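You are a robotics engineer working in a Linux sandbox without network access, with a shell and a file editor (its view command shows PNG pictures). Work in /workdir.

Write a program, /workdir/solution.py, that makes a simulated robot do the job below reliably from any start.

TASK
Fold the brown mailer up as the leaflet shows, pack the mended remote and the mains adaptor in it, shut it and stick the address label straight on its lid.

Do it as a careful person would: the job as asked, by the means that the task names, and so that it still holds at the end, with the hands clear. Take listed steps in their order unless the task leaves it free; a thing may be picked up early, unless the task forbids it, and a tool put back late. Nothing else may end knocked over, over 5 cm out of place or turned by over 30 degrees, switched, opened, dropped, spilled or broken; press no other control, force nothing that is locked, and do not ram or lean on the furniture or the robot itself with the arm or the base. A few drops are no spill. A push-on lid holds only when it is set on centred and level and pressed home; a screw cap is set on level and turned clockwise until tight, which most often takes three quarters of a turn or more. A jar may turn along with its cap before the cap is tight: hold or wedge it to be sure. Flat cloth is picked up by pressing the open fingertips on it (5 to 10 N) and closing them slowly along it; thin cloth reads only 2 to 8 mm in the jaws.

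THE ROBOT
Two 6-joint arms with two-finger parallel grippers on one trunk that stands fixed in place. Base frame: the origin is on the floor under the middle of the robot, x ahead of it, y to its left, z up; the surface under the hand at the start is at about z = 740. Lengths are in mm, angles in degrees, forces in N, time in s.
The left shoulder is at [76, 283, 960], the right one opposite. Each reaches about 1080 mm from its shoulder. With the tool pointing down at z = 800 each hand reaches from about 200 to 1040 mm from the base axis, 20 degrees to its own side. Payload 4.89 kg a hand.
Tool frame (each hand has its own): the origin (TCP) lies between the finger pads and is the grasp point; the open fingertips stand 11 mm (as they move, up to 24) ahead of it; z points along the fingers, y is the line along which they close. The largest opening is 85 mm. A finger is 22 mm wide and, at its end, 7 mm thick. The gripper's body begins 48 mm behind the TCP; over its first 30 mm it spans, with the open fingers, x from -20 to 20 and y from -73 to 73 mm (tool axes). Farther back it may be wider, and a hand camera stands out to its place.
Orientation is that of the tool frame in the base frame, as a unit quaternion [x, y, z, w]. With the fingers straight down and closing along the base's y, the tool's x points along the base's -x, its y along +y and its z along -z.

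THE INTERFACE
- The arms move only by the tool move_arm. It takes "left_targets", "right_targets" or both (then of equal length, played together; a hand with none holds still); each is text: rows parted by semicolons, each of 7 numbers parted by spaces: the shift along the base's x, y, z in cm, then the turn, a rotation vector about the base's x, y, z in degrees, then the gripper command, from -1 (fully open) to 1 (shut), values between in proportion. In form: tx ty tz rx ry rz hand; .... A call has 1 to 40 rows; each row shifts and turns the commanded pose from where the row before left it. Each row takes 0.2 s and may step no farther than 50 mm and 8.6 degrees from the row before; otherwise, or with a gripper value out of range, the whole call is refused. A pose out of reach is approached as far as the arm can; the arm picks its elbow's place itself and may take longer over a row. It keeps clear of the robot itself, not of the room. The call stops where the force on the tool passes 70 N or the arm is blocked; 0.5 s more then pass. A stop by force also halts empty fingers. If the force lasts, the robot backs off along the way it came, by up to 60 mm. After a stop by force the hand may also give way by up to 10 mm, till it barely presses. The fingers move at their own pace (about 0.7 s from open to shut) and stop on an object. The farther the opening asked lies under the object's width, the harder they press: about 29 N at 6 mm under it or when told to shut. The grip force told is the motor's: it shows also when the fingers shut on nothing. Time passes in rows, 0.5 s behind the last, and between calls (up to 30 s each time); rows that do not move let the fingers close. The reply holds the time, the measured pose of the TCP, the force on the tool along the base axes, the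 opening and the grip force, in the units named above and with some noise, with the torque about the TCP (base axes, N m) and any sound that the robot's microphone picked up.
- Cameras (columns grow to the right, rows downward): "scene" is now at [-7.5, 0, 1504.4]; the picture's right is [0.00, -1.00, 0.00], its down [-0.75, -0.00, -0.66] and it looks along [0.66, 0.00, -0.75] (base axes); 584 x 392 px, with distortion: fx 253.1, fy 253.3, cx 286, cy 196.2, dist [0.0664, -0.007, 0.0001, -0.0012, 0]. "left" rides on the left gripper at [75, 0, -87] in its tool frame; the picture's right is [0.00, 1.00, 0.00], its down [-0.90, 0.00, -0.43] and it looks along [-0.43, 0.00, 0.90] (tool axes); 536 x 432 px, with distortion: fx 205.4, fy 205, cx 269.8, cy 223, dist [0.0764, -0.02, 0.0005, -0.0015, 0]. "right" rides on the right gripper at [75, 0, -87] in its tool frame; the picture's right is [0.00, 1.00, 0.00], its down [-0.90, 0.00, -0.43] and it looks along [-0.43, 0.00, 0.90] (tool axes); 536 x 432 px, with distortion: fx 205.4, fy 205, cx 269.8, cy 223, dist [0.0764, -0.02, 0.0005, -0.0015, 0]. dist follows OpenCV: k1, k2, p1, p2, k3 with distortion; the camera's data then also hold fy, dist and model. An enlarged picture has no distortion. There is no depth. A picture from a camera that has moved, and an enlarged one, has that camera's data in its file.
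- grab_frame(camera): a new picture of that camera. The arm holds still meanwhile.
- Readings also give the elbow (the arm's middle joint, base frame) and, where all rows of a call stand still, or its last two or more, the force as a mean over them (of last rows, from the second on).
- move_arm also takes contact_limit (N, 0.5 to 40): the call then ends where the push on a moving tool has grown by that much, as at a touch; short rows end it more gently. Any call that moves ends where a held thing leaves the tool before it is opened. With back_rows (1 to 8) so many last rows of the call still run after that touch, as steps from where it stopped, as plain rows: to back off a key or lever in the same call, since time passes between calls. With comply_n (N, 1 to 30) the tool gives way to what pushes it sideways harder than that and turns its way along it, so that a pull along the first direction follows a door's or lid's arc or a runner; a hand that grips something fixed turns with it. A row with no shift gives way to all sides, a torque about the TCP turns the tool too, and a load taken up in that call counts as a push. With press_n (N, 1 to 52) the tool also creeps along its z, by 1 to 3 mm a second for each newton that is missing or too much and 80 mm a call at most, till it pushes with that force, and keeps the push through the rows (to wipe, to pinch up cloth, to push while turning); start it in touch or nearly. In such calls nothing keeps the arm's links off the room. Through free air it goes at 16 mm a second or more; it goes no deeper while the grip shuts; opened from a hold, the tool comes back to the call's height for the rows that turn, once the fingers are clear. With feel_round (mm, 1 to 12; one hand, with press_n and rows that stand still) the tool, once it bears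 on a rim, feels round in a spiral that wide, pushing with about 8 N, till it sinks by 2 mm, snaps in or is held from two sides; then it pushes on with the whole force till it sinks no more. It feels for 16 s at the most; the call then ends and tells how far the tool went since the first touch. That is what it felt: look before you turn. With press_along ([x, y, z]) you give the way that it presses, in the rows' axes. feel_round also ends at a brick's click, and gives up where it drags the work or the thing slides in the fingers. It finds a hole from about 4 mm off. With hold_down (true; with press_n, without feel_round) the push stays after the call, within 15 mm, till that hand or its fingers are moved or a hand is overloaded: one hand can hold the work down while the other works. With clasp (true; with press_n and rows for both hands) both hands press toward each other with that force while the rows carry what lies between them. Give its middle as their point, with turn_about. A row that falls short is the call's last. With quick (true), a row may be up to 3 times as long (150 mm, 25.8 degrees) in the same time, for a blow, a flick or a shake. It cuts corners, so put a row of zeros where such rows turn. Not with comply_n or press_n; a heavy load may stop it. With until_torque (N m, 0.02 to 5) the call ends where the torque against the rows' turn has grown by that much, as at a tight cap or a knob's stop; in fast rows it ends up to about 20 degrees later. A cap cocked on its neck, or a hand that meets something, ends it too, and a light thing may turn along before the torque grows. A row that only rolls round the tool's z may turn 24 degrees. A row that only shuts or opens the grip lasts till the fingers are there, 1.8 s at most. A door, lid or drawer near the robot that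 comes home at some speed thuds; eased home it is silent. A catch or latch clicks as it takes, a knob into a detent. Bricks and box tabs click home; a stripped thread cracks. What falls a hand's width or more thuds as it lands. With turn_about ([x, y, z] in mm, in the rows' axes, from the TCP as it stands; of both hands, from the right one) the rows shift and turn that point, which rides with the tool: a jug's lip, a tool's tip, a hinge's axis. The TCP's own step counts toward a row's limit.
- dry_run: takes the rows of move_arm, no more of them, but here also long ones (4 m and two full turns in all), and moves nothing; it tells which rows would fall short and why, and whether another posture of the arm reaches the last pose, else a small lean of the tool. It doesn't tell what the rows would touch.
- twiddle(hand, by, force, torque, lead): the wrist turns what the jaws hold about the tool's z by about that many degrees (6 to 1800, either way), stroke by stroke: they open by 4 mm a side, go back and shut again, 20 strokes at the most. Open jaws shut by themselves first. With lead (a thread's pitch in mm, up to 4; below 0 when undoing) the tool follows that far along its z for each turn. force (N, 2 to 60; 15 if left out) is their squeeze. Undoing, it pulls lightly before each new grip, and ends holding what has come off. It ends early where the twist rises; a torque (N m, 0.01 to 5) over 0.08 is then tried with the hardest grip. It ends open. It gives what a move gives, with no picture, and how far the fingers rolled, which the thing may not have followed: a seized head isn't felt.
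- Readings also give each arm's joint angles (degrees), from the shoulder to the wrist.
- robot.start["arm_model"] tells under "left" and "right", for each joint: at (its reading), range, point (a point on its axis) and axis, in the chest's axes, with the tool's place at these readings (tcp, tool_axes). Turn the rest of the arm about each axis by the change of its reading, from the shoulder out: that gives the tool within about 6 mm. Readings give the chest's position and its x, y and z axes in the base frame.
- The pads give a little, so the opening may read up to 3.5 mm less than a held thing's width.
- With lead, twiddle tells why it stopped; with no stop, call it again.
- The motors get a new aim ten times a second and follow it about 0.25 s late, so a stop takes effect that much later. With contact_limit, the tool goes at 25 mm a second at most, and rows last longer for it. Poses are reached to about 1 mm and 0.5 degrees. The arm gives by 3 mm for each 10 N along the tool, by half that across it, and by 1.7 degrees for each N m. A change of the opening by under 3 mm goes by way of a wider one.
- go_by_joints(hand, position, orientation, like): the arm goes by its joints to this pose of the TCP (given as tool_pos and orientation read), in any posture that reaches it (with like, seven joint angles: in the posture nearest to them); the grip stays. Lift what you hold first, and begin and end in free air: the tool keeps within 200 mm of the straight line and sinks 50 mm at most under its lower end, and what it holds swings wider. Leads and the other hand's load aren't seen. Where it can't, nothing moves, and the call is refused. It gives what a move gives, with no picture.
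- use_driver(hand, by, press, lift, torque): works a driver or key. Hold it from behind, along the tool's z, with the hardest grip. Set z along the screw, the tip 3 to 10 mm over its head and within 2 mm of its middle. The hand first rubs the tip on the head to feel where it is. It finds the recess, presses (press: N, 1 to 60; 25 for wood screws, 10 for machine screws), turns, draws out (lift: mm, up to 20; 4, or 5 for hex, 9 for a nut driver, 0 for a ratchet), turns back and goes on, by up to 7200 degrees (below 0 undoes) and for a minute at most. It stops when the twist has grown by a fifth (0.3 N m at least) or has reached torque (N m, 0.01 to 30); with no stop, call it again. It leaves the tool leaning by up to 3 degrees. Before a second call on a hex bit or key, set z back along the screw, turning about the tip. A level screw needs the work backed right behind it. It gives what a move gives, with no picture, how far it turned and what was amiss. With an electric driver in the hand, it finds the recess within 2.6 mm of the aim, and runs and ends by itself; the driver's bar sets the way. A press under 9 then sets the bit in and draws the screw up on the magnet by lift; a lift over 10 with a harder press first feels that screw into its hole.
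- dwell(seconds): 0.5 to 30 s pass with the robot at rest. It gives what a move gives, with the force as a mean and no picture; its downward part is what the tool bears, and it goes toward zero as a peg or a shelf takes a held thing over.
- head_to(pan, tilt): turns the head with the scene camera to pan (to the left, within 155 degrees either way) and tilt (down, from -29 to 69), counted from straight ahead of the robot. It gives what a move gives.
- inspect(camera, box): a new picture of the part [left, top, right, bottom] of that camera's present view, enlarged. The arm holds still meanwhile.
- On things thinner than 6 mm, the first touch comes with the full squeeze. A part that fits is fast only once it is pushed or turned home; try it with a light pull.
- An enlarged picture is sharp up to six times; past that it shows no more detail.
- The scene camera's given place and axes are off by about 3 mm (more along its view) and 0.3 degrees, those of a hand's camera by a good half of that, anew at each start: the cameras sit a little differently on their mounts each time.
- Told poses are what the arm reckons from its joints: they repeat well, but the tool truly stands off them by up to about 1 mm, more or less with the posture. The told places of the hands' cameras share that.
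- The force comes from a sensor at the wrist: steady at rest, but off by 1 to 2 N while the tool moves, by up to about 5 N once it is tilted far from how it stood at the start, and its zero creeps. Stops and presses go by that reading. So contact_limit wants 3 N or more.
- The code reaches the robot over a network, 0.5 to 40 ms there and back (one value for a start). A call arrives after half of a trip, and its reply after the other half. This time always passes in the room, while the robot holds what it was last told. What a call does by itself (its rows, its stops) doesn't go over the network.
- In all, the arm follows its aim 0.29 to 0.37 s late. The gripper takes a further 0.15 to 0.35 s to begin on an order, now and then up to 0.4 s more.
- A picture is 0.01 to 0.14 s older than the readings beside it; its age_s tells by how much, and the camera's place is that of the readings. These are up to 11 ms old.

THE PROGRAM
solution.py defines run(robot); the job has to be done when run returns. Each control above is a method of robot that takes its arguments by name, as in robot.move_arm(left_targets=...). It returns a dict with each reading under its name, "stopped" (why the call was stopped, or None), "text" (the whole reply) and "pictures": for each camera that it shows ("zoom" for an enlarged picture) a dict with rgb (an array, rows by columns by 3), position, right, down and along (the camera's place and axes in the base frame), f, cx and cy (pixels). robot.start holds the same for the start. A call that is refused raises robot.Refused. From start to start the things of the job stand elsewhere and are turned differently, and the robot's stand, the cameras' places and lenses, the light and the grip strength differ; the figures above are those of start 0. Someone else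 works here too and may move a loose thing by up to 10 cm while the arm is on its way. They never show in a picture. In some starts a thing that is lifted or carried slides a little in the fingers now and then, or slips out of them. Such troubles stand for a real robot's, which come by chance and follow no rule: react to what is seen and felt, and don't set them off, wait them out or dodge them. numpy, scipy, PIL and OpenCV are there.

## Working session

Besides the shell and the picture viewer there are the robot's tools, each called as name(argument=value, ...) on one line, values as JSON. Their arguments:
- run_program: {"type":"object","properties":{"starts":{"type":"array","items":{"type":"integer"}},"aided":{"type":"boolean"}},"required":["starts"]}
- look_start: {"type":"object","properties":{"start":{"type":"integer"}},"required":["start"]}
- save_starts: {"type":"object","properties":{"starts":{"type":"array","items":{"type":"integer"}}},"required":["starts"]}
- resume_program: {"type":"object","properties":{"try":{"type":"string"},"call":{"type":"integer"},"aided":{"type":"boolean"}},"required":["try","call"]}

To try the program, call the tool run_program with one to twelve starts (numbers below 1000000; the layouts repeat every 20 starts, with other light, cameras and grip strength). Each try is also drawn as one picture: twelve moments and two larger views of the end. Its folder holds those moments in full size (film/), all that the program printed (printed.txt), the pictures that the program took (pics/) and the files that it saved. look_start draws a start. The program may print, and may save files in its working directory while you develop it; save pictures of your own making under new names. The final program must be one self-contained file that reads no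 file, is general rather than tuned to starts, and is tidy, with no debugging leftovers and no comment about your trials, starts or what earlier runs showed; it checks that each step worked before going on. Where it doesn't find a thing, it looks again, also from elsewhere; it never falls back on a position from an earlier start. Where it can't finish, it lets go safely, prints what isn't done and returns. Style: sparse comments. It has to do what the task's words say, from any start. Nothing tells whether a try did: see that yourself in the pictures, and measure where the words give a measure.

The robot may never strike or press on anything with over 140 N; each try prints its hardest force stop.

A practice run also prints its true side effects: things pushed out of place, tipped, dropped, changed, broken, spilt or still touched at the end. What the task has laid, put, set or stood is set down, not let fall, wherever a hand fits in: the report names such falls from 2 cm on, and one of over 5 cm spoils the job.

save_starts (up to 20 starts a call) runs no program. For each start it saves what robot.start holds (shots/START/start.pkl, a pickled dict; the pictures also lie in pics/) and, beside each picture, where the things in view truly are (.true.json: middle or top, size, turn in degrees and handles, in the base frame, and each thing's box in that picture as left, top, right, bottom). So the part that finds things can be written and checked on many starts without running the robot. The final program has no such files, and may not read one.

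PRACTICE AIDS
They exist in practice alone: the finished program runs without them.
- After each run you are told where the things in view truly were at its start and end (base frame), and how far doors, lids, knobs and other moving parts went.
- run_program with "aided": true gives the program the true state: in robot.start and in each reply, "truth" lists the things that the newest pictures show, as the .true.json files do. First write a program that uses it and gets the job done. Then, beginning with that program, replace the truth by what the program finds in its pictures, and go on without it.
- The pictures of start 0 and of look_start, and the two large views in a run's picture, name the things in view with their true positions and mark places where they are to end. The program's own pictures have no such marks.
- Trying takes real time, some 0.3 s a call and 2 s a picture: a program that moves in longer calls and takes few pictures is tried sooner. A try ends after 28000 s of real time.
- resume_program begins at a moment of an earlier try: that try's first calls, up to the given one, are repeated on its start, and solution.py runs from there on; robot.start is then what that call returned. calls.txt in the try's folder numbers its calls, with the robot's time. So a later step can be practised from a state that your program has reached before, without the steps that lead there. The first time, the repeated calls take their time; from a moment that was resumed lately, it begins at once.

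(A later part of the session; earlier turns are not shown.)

```bash
cd /workdir; ls; ls dev; cat dev/see.py
```

```text
bak
dev
geo.py
pics
runs
shots
solution.py
start0
core.py
data.py
dbg.py
e1.py
e10.py
e2.py
e3.py
e4.py
e5.py
e6.py
e7.py
e8.py
e9.py
fake.py
feas.py
fold.py
gr.py
l.sh
lay.py
lib0.py
mk.sh
mont.py
ortho.py
pack.py
rec.pkl
see.py
tri.py


TABLE_Z, TABLE_DEPTH = 740.0, 560.0
BRIGHT, WARM, YELLOW = np.eye(3)
CARD = BRIGHT + 4 * YELLOW


class View:
    """A picture as maps of brightness, warmth and yellowness, with what the arms hide in it."""

    def __init__(self, picture, arms=None):
        self.eye = vec(*picture['position'])
        self.axes = vec(picture['right'], picture['down'], picture['along'])
        self.focal = vec(picture['f'], picture.get('fy', picture['f']))
        self.middle = vec(picture['cx'], picture['cy'])
        self.lens = picture.get('dist', (0, 0, 0, 0, 0))
        r, g, b = np.log(picture['rgb'].astype(np.float32) + 4).transpose(2, 0, 1)
        self.maps = np.dstack([g, cv2.GaussianBlur(r - b, (0, 0), 0.7), cv2.GaussianBlur(2 * g - r - b, (0, 0), 0.9)])
        self.arms = np.zeros((0, 4)) if arms is None else arms[np.linalg.norm(arms[:, :3] - self.eye, axis=1) > arms[:, 3] + 12]

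    def pixels(self, points):
        d = (points - self.eye) @ self.axes.T
        x, y = np.clip(np.moveaxis(d[..., :2] / np.maximum(d[..., 2:], 1.0), -1, 0), -1.9, 1.9)
        k1, k2, p1, p2, k3 = self.lens
        r = np.minimum(x * x + y * y, 3.0)
        s = 1 + r * (k1 + r * (k2 + r * k3))
        return np.stack([x * s + 2 * p1 * x * y + p2 * (r + 2 * x * x),
                         y * s + 2 * p2 * x * y + p1 * (r + 2 * y * y)], -1) * self.focal + self.middle

    def read(self, points):
        """The maps at a 2D array of points; NaN where a point is not in sight."""
        values = cv2.remap(self.maps, self.pixels(points).astype(np.float32), None, cv2.INTER_LINEAR, borderValue=(np.nan,) * 3)
        rays = (points - self.eye).astype(np.float32)
        far = np.linalg.norm(rays, axis=-1)
        for *centre, radius in self.arms:
            off = centre - self.eye
            along = rays @ off.astype(np.float32) / far
            values[(along > 0) & (along < far) & (off @ off - along ** 2 < radius ** 2)] = np.nan
        return values

    def onto(self, points, z):
        """Where the lines of sight through the points meet a level plane."""
        rays = points - self.eye
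        return self.eye + rays * ((z - self.eye[2]) / np.minimum(rays[..., 2:], -1e-3))


class Chart:
    """A grid of square cells on the table."""

    def __init__(self, frame, low, high, cell):
        self.frame, self.low, self.cell = frame, vec(*low), cell
        self.u, self.v = np.meshgrid(np.arange(low[0], high[0], cell), np.arange(low[1], high[1], cell))

    def points(self, height=0.0):
        return self.frame.at(np.dstack([self.u, self.v, self.u * 0 + height]))

    def cells(self, points):
        return (self.frame.local(points)[..., :2] - self.low) / self.cell

    def fill(self, polygons, grow=0.0):
        mask = np.zeros(self.u.shape, np.uint8)
        for polygon in polygons:
            cv2.fillPoly(mask, [np.round(self.cells(polygon) * 16).astype(np.int32)], 1, shift=4)
        return self.distance(mask) <= grow if grow else mask > 0

    def distance(self, mask):
        return cv2.distanceTransform((mask == 0).astype(np.uint8), cv2.DIST_L2, 5) * self.cell

    def pick(self, grid, points):
        at = np.round(self.cells(points)).astype(int)
        return grid[np.clip(at[..., 1], 0, grid.shape[0] - 1), np.clip(at[..., 0], 0, grid.shape[1] - 1)]


def find_table(views):
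    """The table's front left corner, from the corner that its warm wood makes with the cold wall behind it."""
    chart = Chart(Frame(550, 0, TABLE_Z, 0), (-900, -900), (900, 900), 4.0)
    warmth = [view.read(chart.points()) @ WARM for view in views]
    middle = (chart.u.shape[0] - 1) / 2

    def best(yaw):
        spin = cv2.getRotationMatrix2D((middle, middle), yaw, 1)
        score = 0
        for w in warmth:
            w = cv2.warpAffine(w, spin, w.shape, borderValue=np.nan)
            back, end = (np.clip(np.nan_to_num(np.roll(w, k, axis) - np.roll(w, -k, axis)) - 0.5, 0, None) for k, axis in ((1, 0), (-1, 1)))
            score = score + np.sqrt(np.maximum(cv2.blur(back, (110, 1), anchor=(0, 0)) * cv2.blur(end, (1, 60), anchor=(0, 59)), 0))
        _, top, _, at = cv2.minMaxLoc(score)
        return top, yaw, (vec(*at) - middle) * chart.cell

    rough = max(map(best, np.arange(-180.0, 0.0, 2.0)), key=lambda found: found[0])[1]
    score, yaw, corner = max(map(best, rough + np.arange(-2, 2.1, 0.5)), key=lambda found: found[0])
    if score < 0.08:
        return None
    return Frame(*Frame(*chart.frame.o - (2, 2, 0), yaw).at((corner[0], corner[1] - TABLE_DEPTH, 0))[:2], TABLE_Z, yaw)
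```

```bash
cd /workdir; cat dev/core.py; cat dev/dbg.py; cat dev/mk.sh; cat dev/data.py
```

```text
import math
import re

import cv2
import numpy as np
from scipy.spatial.transform import Rotation

HANDS = ('left', 'right')
HAND = {-1: 'left', 1: 'right'}
UP = np.array([0.0, 0.0, 1.0])
DOWN = np.diag([-1.0, 1.0, -1.0])


class Trouble(Exception):
    pass


def vec(*a):
    return np.array(a, float)


def unit(v):
    return np.asarray(v, float) / np.linalg.norm(v)


def sin(a):
    return np.sin(np.radians(a))


def cos(a):
    return np.cos(np.radians(a))


def wrap(a, period=360.0):
    return (a + period / 2) % period - period / 2


def turn(x=0.0, y=0.0, z=0.0):
    return Rotation.from_rotvec([x, y, z], degrees=True).as_matrix()


def rotvec(R):
    return Rotation.from_matrix(R).as_rotvec(degrees=True)


def attitude(lean_x=0.0, lean_y=0.0, twist=0.0):
    """Tool axes for a hand whose body leans towards +x and +y. At twist 0 its camera is on the -x side."""
    return turn(-lean_y, lean_x) @ turn(z=twist) @ DOWN


def leans(R):
    body = -R[:, 2]
    side = math.hypot(body[0], body[1])
    lean = body[:2] / max(side, 1e-9) * math.degrees(math.atan2(side, body[2]))
    return vec(*lean, rotvec(attitude(*lean).T @ R)[2] * -1)


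def tip_reach(gap):
    """How far the fingertips stand ahead of the TCP."""
    return math.sqrt(57.15 ** 2 - (max(gap, 0.0) / 2 - 5.2) ** 2) - 32.9


class Pose:
    def __init__(self, p, R, gap):
        self.p, self.R, self.gap = np.asarray(p, float), R, gap

    def shifted(self, d):
        return Pose(self.p + d, self.R, self.gap)

    def opened(self, gap):
        return Pose(self.p, self.R, gap)

    def toward(self, other, share):
        a, b = leans(self.R), leans(other.R)
        return Pose(self.p + (other.p - self.p) * share, attitude(*(a + (b - a) * share)),
                    self.gap + (other.gap - self.gap) * share)

    def row(self, to):
        grip = np.clip(1 - to.gap / 42.5, -1, 1)
        return ' '.join('%.4f' % v for v in (*(to.p - self.p) / 10, *rotvec(to.R @ self.R.T), grip))


class Frame:
    """A place on the table with a heading."""

    def __init__(self, x, y, z, yaw):
        self.o, self.yaw = vec(x, y, z), yaw

    @property
    def R(self):
        return turn(z=self.yaw)

    def at(self, p):
        return self.o + np.asarray(p, float) @ self.R.T

    def local(self, p):
        return (np.asarray(p, float) - self.o) @ self.R

    def pose(self, p, R, gap=0.0, x=0.0, y=0.0, z=0.0):
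        """The pose that puts the point (x, y, z), counted from between the fingertips, at p."""
        R = self.R @ R
        return Pose(self.at(p) - R @ vec(x, y, z + tip_reach(gap)), R, gap)


HAND_BALLS = np.array([(0, 45, -60, 24), (0, -45, -60, 24), (0, 0, -70, 30), (0, 0, -112, 40), (0, 0, -150, 42),
                       (0, 0, -195, 44), (0, 0, -242, 48), (0, 0, -268, 44), (82, 0, -98, 25), (50, 0, -105, 22),
                       (-33, 0, -102, 25)], float)


def balls(hand, pose):
    """The hand and its arm as rows of x, y, z, radius; None where the pose is out of reach."""
    side = 1 if hand == 'right' else -1
    base = vec(60, -420 * side, 960)
    wrist = pose.p - 242 * pose.R[:, 2]
    span = np.linalg.norm((wrist - base)[:2])
    if span < 200:
        return None
    heading = math.atan2(*(wrist - base)[1::-1]) - side * math.asin(134 / span)
    ahead = vec(math.cos(heading), math.sin(heading), 0)
    across = side * np.cross(UP, ahead)
    link = side * unit(np.cross(pose.R[:, 2], across))
    knuckle = wrist - 100 * link
    x, z = (knuckle - base) @ ahead, (knuckle - base)[2]
    reach = math.hypot(x, z)
    if not 170 < reach < 808 or pose.R[:, 0] @ link > cos(12):
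        return None
    rise = math.atan2(z, x) + math.acos((425 ** 2 + reach ** 2 - 392 ** 2) / (850 * reach))
    elbow = base + 425 * (ahead * math.cos(rise) + UP * math.sin(rise))
    fingers = [(0, k * (pose.gap / 2 + y), z, r) for k in (-1, 1) for y, z, r in ((3, 9, 14), (12, -20, 20))]
    local = np.vstack([fingers, HAND_BALLS])
    joints = [(*(wrist - k * link), 46) for k in (50, 100, 125)] + [(*(knuckle - k * across), 50) for k in (60, 127)]
    fore = [(*p, 46) for p in np.linspace(knuckle - 127 * across, elbow + 7 * across, 8)]
    upper = [(*p, 62) for p in np.linspace(elbow + 138 * across, base + 138 * across, 6)]
    return np.vstack([np.column_stack([pose.p + local[:, :3] @ pose.R.T, local[:, 3]]), joints, fore, upper])


def spacing(a, b):
    return (np.linalg.norm(a[:, None, :3] - b[None, :, :3], axis=2) - a[:, None, 3] - b[None, :, 3]).min()


class Arms:
    def __init__(self, robot):
        self.robot = robot
        self.reply = robot.start
        self.aim = {h: self.pose(h) for h in HANDS}

    def pose(self, hand):
        R = Rotation.from_quat(self.reply[hand + '_orientation']).as_matrix()
        return Pose(self.reply[hand + '_tool_pos'], R, self.gap(hand))

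    def gap(self, hand):
        return min(85.0, self.reply[hand + '_finger_gap'])

    def tip(self, hand):
        now = self.pose(hand)
        return now.p + now.R[:, 2] * tip_reach(now.gap)

    def force(self, hand):
        return vec(*self.reply[hand + '_wrist_force'])

    def sync(self, hand):
        self.aim[hand] = self.pose(hand).opened(self.aim[hand].gap)

    def _spread(self, paths, step):
        poses = {h: [self.aim[h]] for h in paths}
        for i in range(max(map(len, paths.values()))):
            legs = {h: (poses[h][-1], p[min(i, len(p) - 1)]) for h, p in paths.items()}
            n = math.ceil(max(max(np.linalg.norm(b.p - a.p) / step, 1,
                                  np.abs(leans(b.R) - leans(a.R)) @ (.75, .75, 1) / min(7.5, 2 + step / 2))
                              for a, b in legs.values()) - 1e-6)
            for h, (a, b) in legs.items():
                poses[h] += [a.toward(b, k / n) for k in range(1, n + 1)]
        return poses

    def clearance(self, paths):
        """The least room between the arms along the paths; far below zero if a pose is out of reach."""
        poses = self._spread(paths, 25.0)
        least = np.inf
        for i in range(1, max(map(len, poses.values()))):
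            pair = [balls(h, poses[h][i] if h in poses else self.aim[h]) for h in HANDS]
            if pair[0] is None or pair[1] is None:
                return -999.0
            least = min(least, spacing(*pair))
        return least

    def _play(self, paths, step, options):
        poses = self._spread(paths, step)
        for k in range(0, max(map(len, poses.values())) - 1, 40):
            targets = {h + '_targets': ';'.join(map(Pose.row, p[k:k + 40], p[k + 1:])) for h, p in poses.items()}
            self.reply = self.robot.move_arm(**targets, **options)
            stopped = self.reply['stopped']
            if stopped:
                row = re.search(r'row (\d+)', stopped)
                done = k + (int(row.group(1)) if row else 1)
                for h, p in poses.items():
                    self.aim[h] = self.pose(h).opened(p[done].gap)
                return stopped, {h: p[done:] for h, p in poses.items()}
        self.aim.update({h: p[-1] for h, p in poses.items()})
        return None, None

    def move(self, paths, step=40.0, carrying=False, **options):
        """Plays lists of poses, one list a hand, in step with each other. Returns why it stopped, if it did."""
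        paths = {h: p if isinstance(p, list) else [p] for h, p in paths.items()}
        for _ in range(4):
            stopped, paths = self._play(paths, step, options)
            if carrying or not stopped or 'left the tool' not in stopped:
                break
        if stopped and 'passed its limit' in stopped:
            raise Trouble('a hand ran into something')
        return stopped

    def settle(self, hand, goal, step=40.0):
        """Goes to a pose in free air and takes out what error is left."""
        stopped = self.move({hand: goal}, step)
        last = goal[-1] if isinstance(goal, list) else goal
        if not stopped and np.linalg.norm(self.pose(hand).p - last.p) > 0.9:
            self.sync(hand)
            self.move({hand: last})
        return stopped

    def touch(self, hand, goal, limit=4.0):
        return self.move({hand: goal}, 2.0, contact_limit=limit) is not None

    def push(self, hand, along, newtons, path=None, step=5.0, **options):
        """Keeps a force along a direction, at rest or through a path."""
        stopped = self.move({hand: path or [self.aim[hand]] * 7}, step, press_n=newtons,
                            press_along=[float(v) for v in along], **options)
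        now = self.pose(hand)
        give = 0.15 * (along + now.R[:, 2] * (now.R[:, 2] @ along))
        self.aim[hand] = Pose(now.p + give * newtons, self.aim[hand].R, self.aim[hand].gap)
        return stopped

    def grip(self, hand, gap):
        self.aim[hand] = self.aim[hand].opened(gap)
        self.move({hand: [self.aim[hand]] * 2})

    def wait(self, seconds):
        self.reply = self.robot.dwell(seconds=seconds)

np.set_printoptions(precision=1,suppress=True,linewidth=200)
SHORT={'right':'R','left':'L','front':'f','back':'b','ear':'E','wall':'W','inner':'i','outer':'o','top':'t','lid':'Lid','wing':'w','tuck':'T','flap':''}
TRUTH={};ANG={}
def out(s): open('log.txt','a').write(s+'\n')
class Spy:
    def __init__(s,r):
        s.r=r;s.start=r.start;s.Refused=r.Refused;s.n=0;s.see(r.start)
    def see(s,r):
        for t in r.get('truth') or []:
            TRUTH[t['name']]=t
            if 'now' in t and t['name'].startswith('brown'): ANG[''.join(SHORT[w] for w in t['name'].split()[2:])]=(t['now'],s.n)
    def __getattr__(s,k):
        f=getattr(s.r,k)
        def g(**kw):
            r=f(**kw);s.n+=1;s.see(r)
            if r.get('stopped') and 'contact_limit' not in kw: out('  !STOP #%d '%s.n+r['stopped'][:150])
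            for q in r:
                if q not in s.start and q not in('taken','truth') and 'joints allow' not in q and 'tool_pos' not in q and 'time_s' in r and not q.startswith('stop') and not q.startswith(('left_','right_','chest','head','time')): out('  !#%d %s: %s'%(s.n,q[:60],str(r[q])[:150]))
            return r
        return g
def true_box():
    m=TRUTH['brown mailer'];return Frame(*m['centre'][:2],740.,m['yaw'])
SEEN={}
def log(job,tag,hands=HANDS):
    a=job.arms;b=job.box;m=TRUTH.get('brown mailer')
    o='%s #%d t%.0f'%(tag,a.robot.n,a.reply['time_s'])
    for h in hands: o+=' %s%s F%s'%(h[0],b.local(a.tip(h)),np.round(a.force(h)@b.R).astype(int))+(' g%.1f'%a.gap(h) if a.gap(h)>.5 else '')
    bl=[balls(h,a.pose(h)) for h in HANDS]
    if bl[0] is None or bl[1] is None: o+=' REACH?'
    elif spacing(*bl)<20: o+=' near%.0f'%spacing(*bl)
    if m:
        o+=' box%s%+.0f/%d '%(b.local(m['centre'])[:2],wrap(m['yaw']-b.yaw),m['tilt'])
        for k,(v,n) in sorted(ANG.items()):
            if abs(v-SEEN.get(k,0))>1.4: o+=' %s=%.0f'%(k,v);SEEN[k]=v
    out(o)
def dproj(c,P):
    d=np.asarray(P,float)-np.array(c['position']); z=d@np.array(c['along']); x=d@np.array(c['right'])/z; y=d@np.array(c['down'])/z
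    return np.stack([c['f']*x+c['cx'], c.get('fy',c['f'])*y+c['cy']],-1)
def shot(job,p=(0,0,30),rad=170):
    if not hasattr(job,'dcam'): job.dcam=job.arms.robot.start.get('pictures',{}).get('scene') or job.arms.robot.grab_frame(camera='scene')['pictures']['scene']
    c=job.dcam;P=job.box.at(p);q=dproj(c,P);k=c['f']*rad/np.linalg.norm(P-c['position'])
    job.arms.robot.inspect(camera='scene',box=[int(q[0]-k*1.49),int(q[1]-k),int(q[0]+k*1.49),int(q[1]+k)])
def cam(job,h): job.arms.robot.grab_frame(camera=h)
def snd(a):
    for l in a.reply['text'].split('\n'):
        if 'click' in l or 'sound' in l or 'heard' in l: out('   SOUND '+l[:200])
def tab(job,s='R'):
    o,t,i=[ANG[s+k][0] for k in('oW','Wt','iW')]
    p=vec(100.9,1.5)+64.9*vec(cos(o),sin(o))+6.8*vec(cos(o+t),sin(o+t))+63.8*vec(cos(o+t+i),sin(o+t+i))
    out('     o%.1f t%.1f i%.1f bead %s'%(o,t,i,p));snd(job.arms)
def zoomcam(job,h,p,rad):
    c=job.arms.robot.grab_frame(camera=h)['pictures'][h];P=job.box.at(p);q=dproj(c,P);k=c['f']*rad/((P-c['position'])@np.array(c['along']))
    job.arms.robot.inspect(camera=h,box=[int(q[0]-k*1.24),int(q[1]-k),int(q[0]+k*1.24),int(q[1]+k)])
def thing(n):
    t=TRUTH[n];return Frame(*t['centre'][:2],740.,t['yaw'])
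def items(job):
    out('    '+' '.join('%s %s yaw%.0f tilt%s'%(n[-7:],job.box.local(TRUTH[n]['centre']),wrap(TRUTH[n]['yaw']-job.box.yaw,180),TRUTH[n]['tilt']) for n in('mended remote','mains adaptor','address label') if n in TRUTH))
#!/bin/bash
cd /workdir; cat dev/core.py dev/dbg.py dev/fold.py dev/pack.py dev/$1.py > solution.py; python3 -c "import ast;ast.parse(open('solution.py').read())"
import json,glob,pickle,sys,numpy as np
from PIL import Image
sys.path.insert(0,'/workdir/dev')
def truth(s):
    T={}
    for f in glob.glob(f'/workdir/shots/{s}/pics/*.true.json'):
        t=json.load(open(f))
        for x in (t if isinstance(t,list) else t.get('things',t)): T[x['name']]=x
    return T
def start(s): return pickle.load(open(f'/workdir/shots/{s}/start.pkl','rb'))
def load(f):
    d=json.load(open(f[:-4]+'.json')); d['rgb']=np.array(Image.open(f).convert('RGB')); return d
def grid(ims,cols,f='/workdir/pics/m.jpg'):
    ims=[np.dstack([i]*3) if i.ndim==2 else i for i in ims]
    h=max(i.shape[0] for i in ims);w=max(i.shape[1] for i in ims);o=np.zeros((h*((len(ims)-1)//cols+1),w*cols,3),'u1')
    for k,i in enumerate(ims): o[k//cols*h:k//cols*h+i.shape[0],k%cols*w:k%cols*w+i.shape[1]]=np.clip(i,0,255)
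    Image.fromarray(o).save(f,quality=88)
```

```bash
cd /workdir; cat dev/fold.py; cat dev/pack.py; cat dev/e9.py; cat dev/e10.py
```

```text
SAFE = 170.0
GIVE = 0.25
CAMERA = {-1: 0.0, 0: 90.0, 1: 180.0}


class Job:
    def __init__(self, robot):
        self.arms = Arms(robot)
        self.box = None
        self.holder = None

    def rise(self, hands, height=SAFE):
        if self.holder and self.holder[0] in hands:
            self.let_up()
        paths = {h: self.over(self.arms.aim[h], height) for h in hands}
        paths = {h: p for h, p in paths.items() if p.p[2] > self.arms.aim[h].p[2] + 1}
        if paths:
            self.arms.move(paths)
        for h in paths:
            self.arms.sync(h)

    def over(self, pose, height=SAFE):
        tip = pose.p[2] + pose.R[2, 2] * tip_reach(pose.gap)
        return pose.shifted(UP * max(0.0, self.box.o[2] + height - tip))

    def travel(self, goals, height=SAFE):
        """Brings the hands over their goals, by way of a safe height."""
        self.rise(goals, height)
        arms = self.arms
        goals = {h: self.over(g, height) for h, g in goals.items()}
        routes = []
        for wide in (0, 70, 140, 210):
            aside = {h: vec(0, wide if h == 'left' else -wide, 0) for h in goals}
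            routes.append({h: [arms.aim[h].shifted(aside[h]), g.shifted(aside[h]), g] if wide else [g] for h, g in goals.items()})
        enough = min(25.0, arms.clearance({h: [arms.aim[h]] for h in goals}) - 1, spacing(*(balls(h, goals.get(h, arms.aim[h])) for h in HANDS)) - 1)
        route = next((r for r in routes if arms.clearance(r) >= enough), None)
        out('   travel %s enough %.0f' % (routes.index(route) if route else None, enough))
        if route is None:
            raise Trouble('no way for the hands past each other')
        arms.move(route)

    def hold(self, hand, pose, newtons=34.0, brace=(0, 0)):
        """Pins the card to the table with a fingertip, braced against the push to come."""
        arms = self.arms
        arms.settle(hand, pose.shifted(UP * 8))
        zero = arms.force(hand)
        arms.move({hand: pose.shifted(-UP * 1.5)}, 5)
        self.holder = hand, arms.tip(hand)
        self.bear(hand, UP * newtons - self.box.R @ vec(*brace, 0), (0.7, 1), zero)
        arms.push(hand, -UP, newtons, [arms.aim[hand]] * 3, hold_down=True)
        self.follow()
        log(self, 'hold', [hand])

    def bear(self, hand, force, shares, zero=None):
        """Leans on what the hand touches till it is pushed back with this force."""
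        arms = self.arms
        zero = arms.force(hand) if zero is None else zero
        for share in shares:
            miss = force * share - (arms.force(hand) - zero)
            arms.move({hand: arms.aim[hand].shifted(-miss * GIVE * (1, 1, 1.3))}, 3)

    def let_up(self):
        hand = self.holder[0]
        self.arms.move({hand: self.arms.aim[hand].shifted(UP * 22)}, 6)
        self.arms.sync(hand)
        self.holder = None

    def follow(self):
        """The card moves with the finger that holds it down."""
        hand, was = self.holder
        now = self.arms.tip(hand)
        self.box.o[:2] += (now - was)[:2]
        self.holder = hand, now

    def lift_edge(self, hand, R, hinge, outward, length, thrust):
        """Breaks a crease by pushing on the panel's edge and raising it by friction."""
        arms, box = self.arms, self.box
        hinge, outward = vec(*hinge, 1.5), vec(*outward, 0)
        inward = -box.R @ outward
        corner = dict(x=-11.0 * np.sign(R[:, 0] @ outward), y=-4.3 * np.sign(round(R[2, 1], 2)))

        def at(radius, angle, off=0.0):
            p = hinge + outward * (radius * cos(angle) + off * sin(angle)) + UP * (radius * sin(angle) - off * cos(angle))
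            return box.pose(p, R, 0.0, **corner)

        arms.settle(hand, at(length + 8, 0, -6))
        if arms.touch(hand, at(length + 8, 0, 7)):
            hinge[2] += arms.pose(hand).p[2] - at(length, 0, 1.5).p[2]
        log(self, 'table', [hand])
        radius, sink = length - thrust * GIVE * 0.6, 2.5
        arms.move({hand: at(length + 7, 0, 0.5)})
        zero = arms.force(hand)
        for _ in range(6):
            arms.move({hand: at(radius, 0, sink)}, 3)
            log(self, 'edge', [hand])
            force = (zero - arms.force(hand)) @ inward
            high = arms.pose(hand).p[2] - at(length, 0, 1.5).p[2]
            if high > 0.7:
                sink += high
                arms.move({hand: [at(radius + force / 3 + 1, 0, sink - high)] * 2})
            elif force > thrust - 2:
                break
            radius -= max(0.0, thrust - force) * GIVE * 1.1
        self.follow()
        shift = (arms.pose(hand).p - at(length, 0).p) @ box.R @ outward
        radius = length + (arms.aim[hand].p - arms.pose(hand).p) @ box.R @ outward
        box.o -= inward * shift
        arms.move({hand: [at(radius, a, sink) for a in range(3, 43, 3)]})
        log(self, 'up')
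        if (zero - arms.force(hand)) @ inward < thrust / 4:
            raise Trouble('lost the edge')
        arms.move({hand: [at(length + 2, 42), at(length + 6, 20, 3), at(length + 6, 0, -3)]}, 10)
        self.follow()

    def beneath(self, R, hinge, outward, length, angle):
        """The pose in which the side of the finger bears a raised panel's edge."""
        hinge, outward = vec(*hinge, 1.5), vec(*outward, 0)
        slope = R[:, 2] @ outward / R[2, 2]
        edge = hinge + (outward * cos(angle) + UP * sin(angle)) * length + outward * 1.5 * sin(angle)
        depth = min(edge[2] - 5 - 22 * abs(slope), np.interp(angle, (20, 70), (20, 12)))
        return self.box.pose(edge - (UP + outward * slope) * depth, R, 0.0, x=-11.0 * np.sign(R[:, 0] @ outward))

    def fold_over(self, hand, R, hinge, outward, length, to):
        """Pushes a raised panel over and keeps it there till the crease has set."""
        arms, box = self.arms, self.box
        under = lambda angle: self.beneath(R, hinge, outward, length, angle)
        root, out = vec(*hinge, 1.5), vec(*outward, 0)

        def upon(angle):
            normal = out * sin(angle) - UP * cos(angle)
            stand = 1.5 + 11 * abs(normal @ R[:, 0]) + 4.3 * abs(normal @ R[:, 1])
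            return box.pose(root + (out * cos(angle) + UP * sin(angle)) * (length - 19) + normal * stand, R)

        arms.settle(hand, under(15).shifted(box.R @ out * 8), 15)
        sweep = [under(a) for a in range(15, 76, 6)] + [upon(a) for a in np.linspace(90, to, 8)]
        arms.move({hand: sweep}, 10)
        log(self, 'over', [hand])
        arms.wait(6)
        arms.move({hand: sweep[:9:-1] + [under(0.6 * to - 15)]}, 15)
        self.follow()
        log(self, 'free', [hand])

    def crease_wing(self, side):
        box, work, keep = self.box, HAND[side], HAND[-side]
        R = attitude(-2 * side, 0, CAMERA[side])
        pin = box.pose((-25 * side, 192, 3), attitude(-20 * side, 0, CAMERA[-side]), x=11)
        self.travel({work: box.pose((164 * side, 192, 0), R), keep: pin}, 90)
        self.hold(keep, pin, 26, (4 * side, 0))
        self.lift_edge(work, R, (89.3 * side, 192), (side, 0), 55.7, 11)
        self.fold_over(work, attitude(8 * side, 0, CAMERA[side]), (89.3 * side, 192), (side, 0), 55.7, 160)

    def crease_flap(self):
        box = self.box
        R = attitude(-22, -2, CAMERA[0])
        pin = box.pose((0, 145, 3), attitude(22, 0, CAMERA[0]))
        self.travel({'left': box.pose((0, 315, 0), R), 'right': pin}, 90)
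        self.hold('right', pin, 34, (0, 8))
        self.lift_edge('left', R, (0, 238.5), (0, 1), 58, 16)
        self.fold_over('left', R, (0, 238.5), (0, 1), 58, 93)

    def raise_back(self):
        arms, box = self.arms, self.box

        def on_wing(wall, lid, gap=0.0):
            joint = vec(89.3, 59 + 65 * cos(wall), 1.5 + 65 * sin(wall))
            return box.pose(joint + turn(x=lid) @ vec(0, 62, 4 + tip_reach(0) - tip_reach(gap)), attitude(0, -lid, CAMERA[0]), gap)

        pin = box.pose((-25, -25, 3), attitude(-15, -25, CAMERA[0]), x=11)
        self.travel({'left': pin, 'right': on_wing(0, 0, 40)}, 90)
        self.hold('left', pin)
        arms.settle('right', on_wing(0, 0, 40), 20)
        arms.grip('right', 0)
        log(self, 'pinch')
        path = lambda a, b, n: [on_wing(*x) for x in np.linspace(a, b, n + 1)[1:]]
        last = 0, 0
        for goal in ((0, 50), (0, 2), (55, 55), (40, 20), (45, 0), (60, 0), (90, 15), (120, 30), (140, 40), (155, 47)):
            arms.move({'right': path(last, goal, 6)}, 10)
            log(self, 'back%s' % (goal,), ['right']); out('   M %s' % (vec(*arms.reply['right_ft_torque']) @ box.R * 10))
            last = goal
        arms.wait(7)
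        arms.move({'right': path(last, (90, 25), 10)}, 10)
        log(self, 'rest')
        arms.grip('right', 40)
        arms.move({'right': arms.aim['right'].shifted(-arms.aim['right'].R[:, 2] * 60)})
        self.follow()
        log(self, 'free')

    def raise_front(self):
        box = self.box
        R = attitude(-15, 2, CAMERA[0])
        pin = box.pose((48, 20, 3), attitude(22, 0, CAMERA[1]), x=11)
        self.travel({'left': box.pose((22, -143, 0), R), 'right': pin})
        self.hold('right', pin, 38, (0, -9))
        self.lift_edge('left', R, (22, -59), (0, -1), 65, 15)
        self.fold_over('left', attitude(-20, -12, CAMERA[0]), (-35, -59), (0, -1), 65, 149)

    def pin_base(self, side):
        return self.box.pose((-40 * side, 0, 3), attitude(-22 * side, 0, CAMERA[-side]), x=11)

    def fold_ear(self, side, end):
        arms, box, hand = self.arms, self.box, HAND[side]
        up, inner = vec(0, end * cos(85), sin(85)), vec(0, -end * sin(85), cos(85))

        def on_ear(angle, gap=0.0, height=34.0):
            along = vec(side * cos(angle), 0, 0) + inner * sin(angle)
            twist = 90 + side * end * (90 - angle)
            p = vec(97.4 * side, 59 * end, 1.5) + along * 45 + up * (height + tip_reach(0) - tip_reach(gap))
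            return box.pose(p, attitude(0, 5 * end, twist), gap)

        self.travel({hand: on_ear(-8, 55)}, 85 if end < 0 else 110)
        arms.settle(hand, on_ear(-8, 55), 20)
        arms.grip(hand, 0)
        log(self, 'ear', [hand])
        for a, b in ((-8, 50), (50, 100), (100, 130), (130, 150)):
            arms.move({hand: [on_ear(x) for x in np.linspace(a, b, 8)]}, 12)
            log(self, 'ear%d' % b, [hand])
        arms.wait(6)
        arms.move({hand: [on_ear(a) for a in np.linspace(150, 88, 9)]})
        arms.grip(hand, 24)
        arms.move({hand: on_ear(88, 24, 85)})
        self.follow()
        log(self, 'free', [hand])

    def raise_side(self, side):
        arms, box, hand = self.arms, self.box, HAND[side]
        R, panel = attitude(-2 * side, 0, CAMERA[side]), ((169 * side, 0), (side, 0), 66)
        self.travel({hand: box.pose((254 * side, 0, 0), R)}, 85)
        self.lift_edge(hand, R, *panel, 9)

        def behind(u, w):
            return box.pose((u * side, 0, w), attitude(20 * side, 0, CAMERA[side]), x=-11)

        sweep = [self.beneath(attitude(4 * side, 0, CAMERA[side]), *panel, a) for a in range(12, 55, 6)]
        arms.settle(hand, sweep[0].shifted(box.R @ vec(8 * side, 0, 0)), 15)
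        arc = [behind(*p) for p in ((195, 52), (186, 64), (176, 82), (150, 97), (115, 106), (82, 105), (66, 92), (62, 78))]
        arms.move({hand: sweep + arc}, 10)
        log(self, 'side', [hand])
        arms.move({hand: [behind(75, 105), behind(120, 110), behind(205, 90)]}, 20)
        self.follow()
        log(self, 'free', [hand])

    def lock_side(self, side):
        arms, box, hand = self.arms, self.box, HAND[side]

        def astride(u, w, gap, out, ahead=0.0):
            return box.pose((u * side, ahead * 0.57, w), attitude(out * side, -ahead, CAMERA[0]), gap, y=-side * gap / 2)

        arms.settle(hand, astride(200, 58, 52, 45))
        way = ((140, 58, 52, 45), (113, 52, 52, 42), (103.5, 56, 50, 20), (103, 56, 46, 0), (103, 46, 42, 0), (103, 40, 34, 0, 15),
               (103, 36, 27, 0, 30), (103, 32, 21, 0, 42), (103, 27, 17, 0, 42))
        arms.move({hand: [astride(*p) for p in way]}, 8)
        log(self, 'astride', [hand]);tab(self, 'R' if side > 0 else 'L')
        zero, start, top = arms.force(hand), arms.aim[hand], box.at((96 * side, 0, 69))

        def rolled(angle, depth):
            Q = turn(*box.R @ vec(0, -angle * side, 0))
            return Pose(top + Q @ (start.p - top) - box.R @ vec(min(angle, 6) / 3 * side, 0, depth), Q @ start.R, start.gap)

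        depth, clicked = 5.0, False
        for angle, newtons in [(0, 20), (3, 32), (6, 40), (6, 40)] + [(a, 40) for a in range(8, 25, 2)]:
            arms.move({hand: [rolled(angle, depth)] * 4})
            log(self, 'roll%d' % angle, [hand]);tab(self, 'R' if side > 0 else 'L')
            depth += (newtons - (arms.force(hand) - zero)[2]) * GIVE
            clicked = 'click' in arms.reply.get('heard', '')
            if clicked:
                break
        arms.move({hand: [rolled(angle - 2, depth)] * 6 + [rolled(4, depth)]})
        arms.wait(6)
        log(self, 'set', [hand]);tab(self, 'R' if side > 0 else 'L')
        arms.move({hand: [astride(103, 30, 17, 0, 42), astride(107, 45, 22, 0, 42), astride(107, 85, 22, 0, 30)]}, 12)
        self.follow()
        log(self, 'free', [hand]);tab(self, 'R' if side > 0 else 'L')

    def pick(self, hand, thing, width, height):
        arms = self.arms
        twist = wrap(thing.yaw + 90, 180) - thing.yaw
        grasp = thing.pose((0, 0, height), attitude(0, 0, twist), width)
        self.travel({hand: grasp.opened(74)}, 200)
        arms.settle(hand, grasp.opened(74), 25)
        arms.grip(hand, 0)
        log(self, 'grasp', [hand])
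        arms.aim[hand].gap = 0
        arms.move({hand: arms.aim[hand].shifted(UP * 100)}, 20, carrying=True)

    def put_in(self, hand, width, height, v, lean, floor):
        arms, box = self.arms, self.box
        R = attitude(0, -lean, CAMERA[-1 if hand == 'left' else 1])
        place = box.pose((0, v, floor + width / 2 * sin(lean)), R, width, z=height)
        self.travel({hand: place.opened(0)}, 200)
        arms.move({hand: place.opened(0).shifted(UP * 6)}, 15, carrying=True)
        arms.touch(hand, place.opened(0).shifted(-UP * 1))
        log(self, 'down', [hand])
        arms.grip(hand, width + 9)
        log(self, 'open', [hand])
        arms.move({hand: arms.aim[hand].shifted(-arms.aim[hand].R[:, 2] * 85)}, 12)
        log(self, 'out', [hand])

    def raise_lid(self):
        arms, box = self.arms, self.box
        hinge = vec(89.3, 64.7, 66.3)

        def on_wing(lid, gap=0.0):
            return box.pose(hinge + turn(x=lid) @ vec(0, 68, 24), attitude(0, 45 - lid, CAMERA[0]), gap)

        pin = box.pose((-107, -10, 67), attitude(-15, 0, CAMERA[-1]))
        self.travel({'left': pin, 'right': on_wing(25, 40)}, 200)
        self.hold('left', pin, 12)
        arms.settle('right', on_wing(25, 40), 20)
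        arms.grip('right', 0)
        log(self, 'pinch', ['right'])
        for a, b in ((25, 60), (60, 90), (90, 102)):
            arms.move({'right': [on_wing(x) for x in np.linspace(a, b, 6)]}, 10)
            log(self, 'lid%d' % b, ['right'])
        arms.move({'right': on_wing(90)})
        arms.grip('right', 30)
        arms.move({'right': arms.aim['right'].shifted(-arms.aim['right'].R[:, 2] * 60)})
        log(self, 'free', ['right'])

    def shut_lid(self):
        arms, box = self.arms, self.box

        def astride(angle, radius, gap, ahead):
            p = vec(25, 64.7, 66.3) + turn(x=angle) @ vec(0, radius, -1.5)
            return box.pose(p, attitude(0, -ahead, CAMERA[1]), gap, y=-gap / 2)

        way = ((65, 98, 85, -20), (100, 98, 85, -15), (125, 98, 85, -5), (145, 98, 85, 0), (145, 98, 50, 0), (145, 85, 49, 0), (145, 72, 48, 0),
               (152, 72, 48, 7), (160, 72, 48, 15), (162, 72, 48, -5), (170, 72, 48, -15), (180, 72, 48, -15), (184, 72, 48, -15), (187, 72, 48, -15))
        self.travel({'right': astride(*way[0])}, 245)
        arms.move({'right': astride(*way[0])}, 15)
        for a, b in zip(way, way[1:]):
            arms.move({'right': [astride(*x) for x in np.linspace(a, b, 6)]}, 10)
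            log(self, 'lid%s' % (b,), ['right'])
        arms.wait(7)
        log(self, 'wait', ['right'])
        arms.move({'right': arms.aim['right'].shifted(UP * 60)}, 10)
        log(self, 'free', ['right'])
def run(robot):
    job=Job(Spy(robot));a=job.arms
    shot0=a.robot.grab_frame(camera='scene');job.box=b=true_box()
    a.aim['left'].gap=0;a.aim['right'].gap=0
    try:
        job.crease_wing(1);job.crease_wing(-1);job.crease_flap()
        job.box=true_box();job.raise_back();job.raise_front()
        for side in (1,-1):
            job.rise(HANDS);job.box=true_box()
            pin=job.pin_base(side);job.travel({HAND[-side]:pin,HAND[side]:job.box.pose((170*side,-60,100),attitude(0,0,CAMERA[side]))});job.hold(HAND[-side],pin,26)
            job.fold_ear(side,-1);job.fold_ear(side,1);job.raise_side(side);job.lock_side(side)
        job.rise(HANDS,200);job.travel({'left':job.box.pose((-300,0,200),attitude(0,0,90)),'right':job.box.pose((300,0,200),attitude(0,0,90))},200);log(job,'FOLDED');job.box=true_box()
        job.pick('left',thing('mended remote'),42,5);job.put_in('left',42,5,27,17,3);items(job)
        job.pick('left',thing('mains adaptor'),44,12);job.put_in('left',44,12,-19,-4,9);items(job)
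        job.travel({'left':job.box.pose((-300,0,200),attitude(0,0,90))},200);shot(job,(0,40,30),150);log(job,'PACKED');job.box=true_box()
        job.raise_lid();job.shut_lid()
    except Trouble as e: out(str(e))
    job.rise(HANDS,200);log(job,'end')
    job.travel({'left':job.box.pose((-300,0,200),attitude(0,0,90)),'right':job.box.pose((300,0,150),attitude(0,0,90))});shot(job,(0,40,30),150);log(job,'end');items(job)
def run(robot):
    job=Job(Spy(robot));a=job.arms
    a.aim['left'].gap=0;a.aim['right'].gap=0
    a.robot.grab_frame(camera='scene');job.box=b=Frame(588,42,740,-103)
    L=Frame(*b.at((20,2,0)),b.yaw);H=66.5
    def P(u,r,tilt,gap): return L.pose((u,-15.3-r*cos(tilt),H+r*sin(tilt)),attitude(0,tilt-90,180),gap)
    def arc(ang,rad=78.5): return L.pose((33,46-rad*cos(ang),H+rad*sin(ang)),attitude(0,-55,180))
    def lab(tag):
        t=TRUTH['address label'];out('%s tip%s F%s lF%s g%.1f label %s yaw %d tilt %d z%s box %s lid %s'%(tag,L.local(a.tip('right')),a.force('right')@L.R,a.force('left')@L.R,a.gap('right'),L.local(t['centre']),t['yaw'],t['tilt'],t['foot_top_z'],b.local(TRUTH['brown mailer']['centre']) if 'brown mailer' in TRUTH else 0,ANG.get('Lid')))
    a.move({'left':b.pose((-200,0,150),attitude(-25,0,0))})
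    a.move({'right':arc(52).shifted(UP*60)},20);lab('over')
    for ang in (52,44,35,25,15):
        a.move({'right':arc(ang)},4);lab('arc%d'%ang)
    a.move({'right':P(33,20,35,0)},3);lab('laid');zoomcam(job,'left',(20,0,66),70)
    for N in (0,3,8):
        if N:
            pin=L.pose((0,10,H+4),attitude(-25,0,0),x=11)
            a.move({'left':[pin.shifted(UP*40),pin]},20);z=a.force('left');a.touch('left',pin.shifted(-UP*8),3);lab('touch');job.bear('left',UP*N,(1,1),z);lab('press%d'%N);a.move({'left':pin.shifted(UP*40)},10)
        for d in (2,5,9):
            a.move({'right':P(33,20,35,0).shifted(UP*d)},3);lab(' lift%d'%d)
        a.move({'right':P(33,20,35,0)},3);lab('back')
    a.move({'left':b.pose((-200,0,150),attitude(-25,0,0))});zoomcam(job,'left',(20,0,66),70)
```

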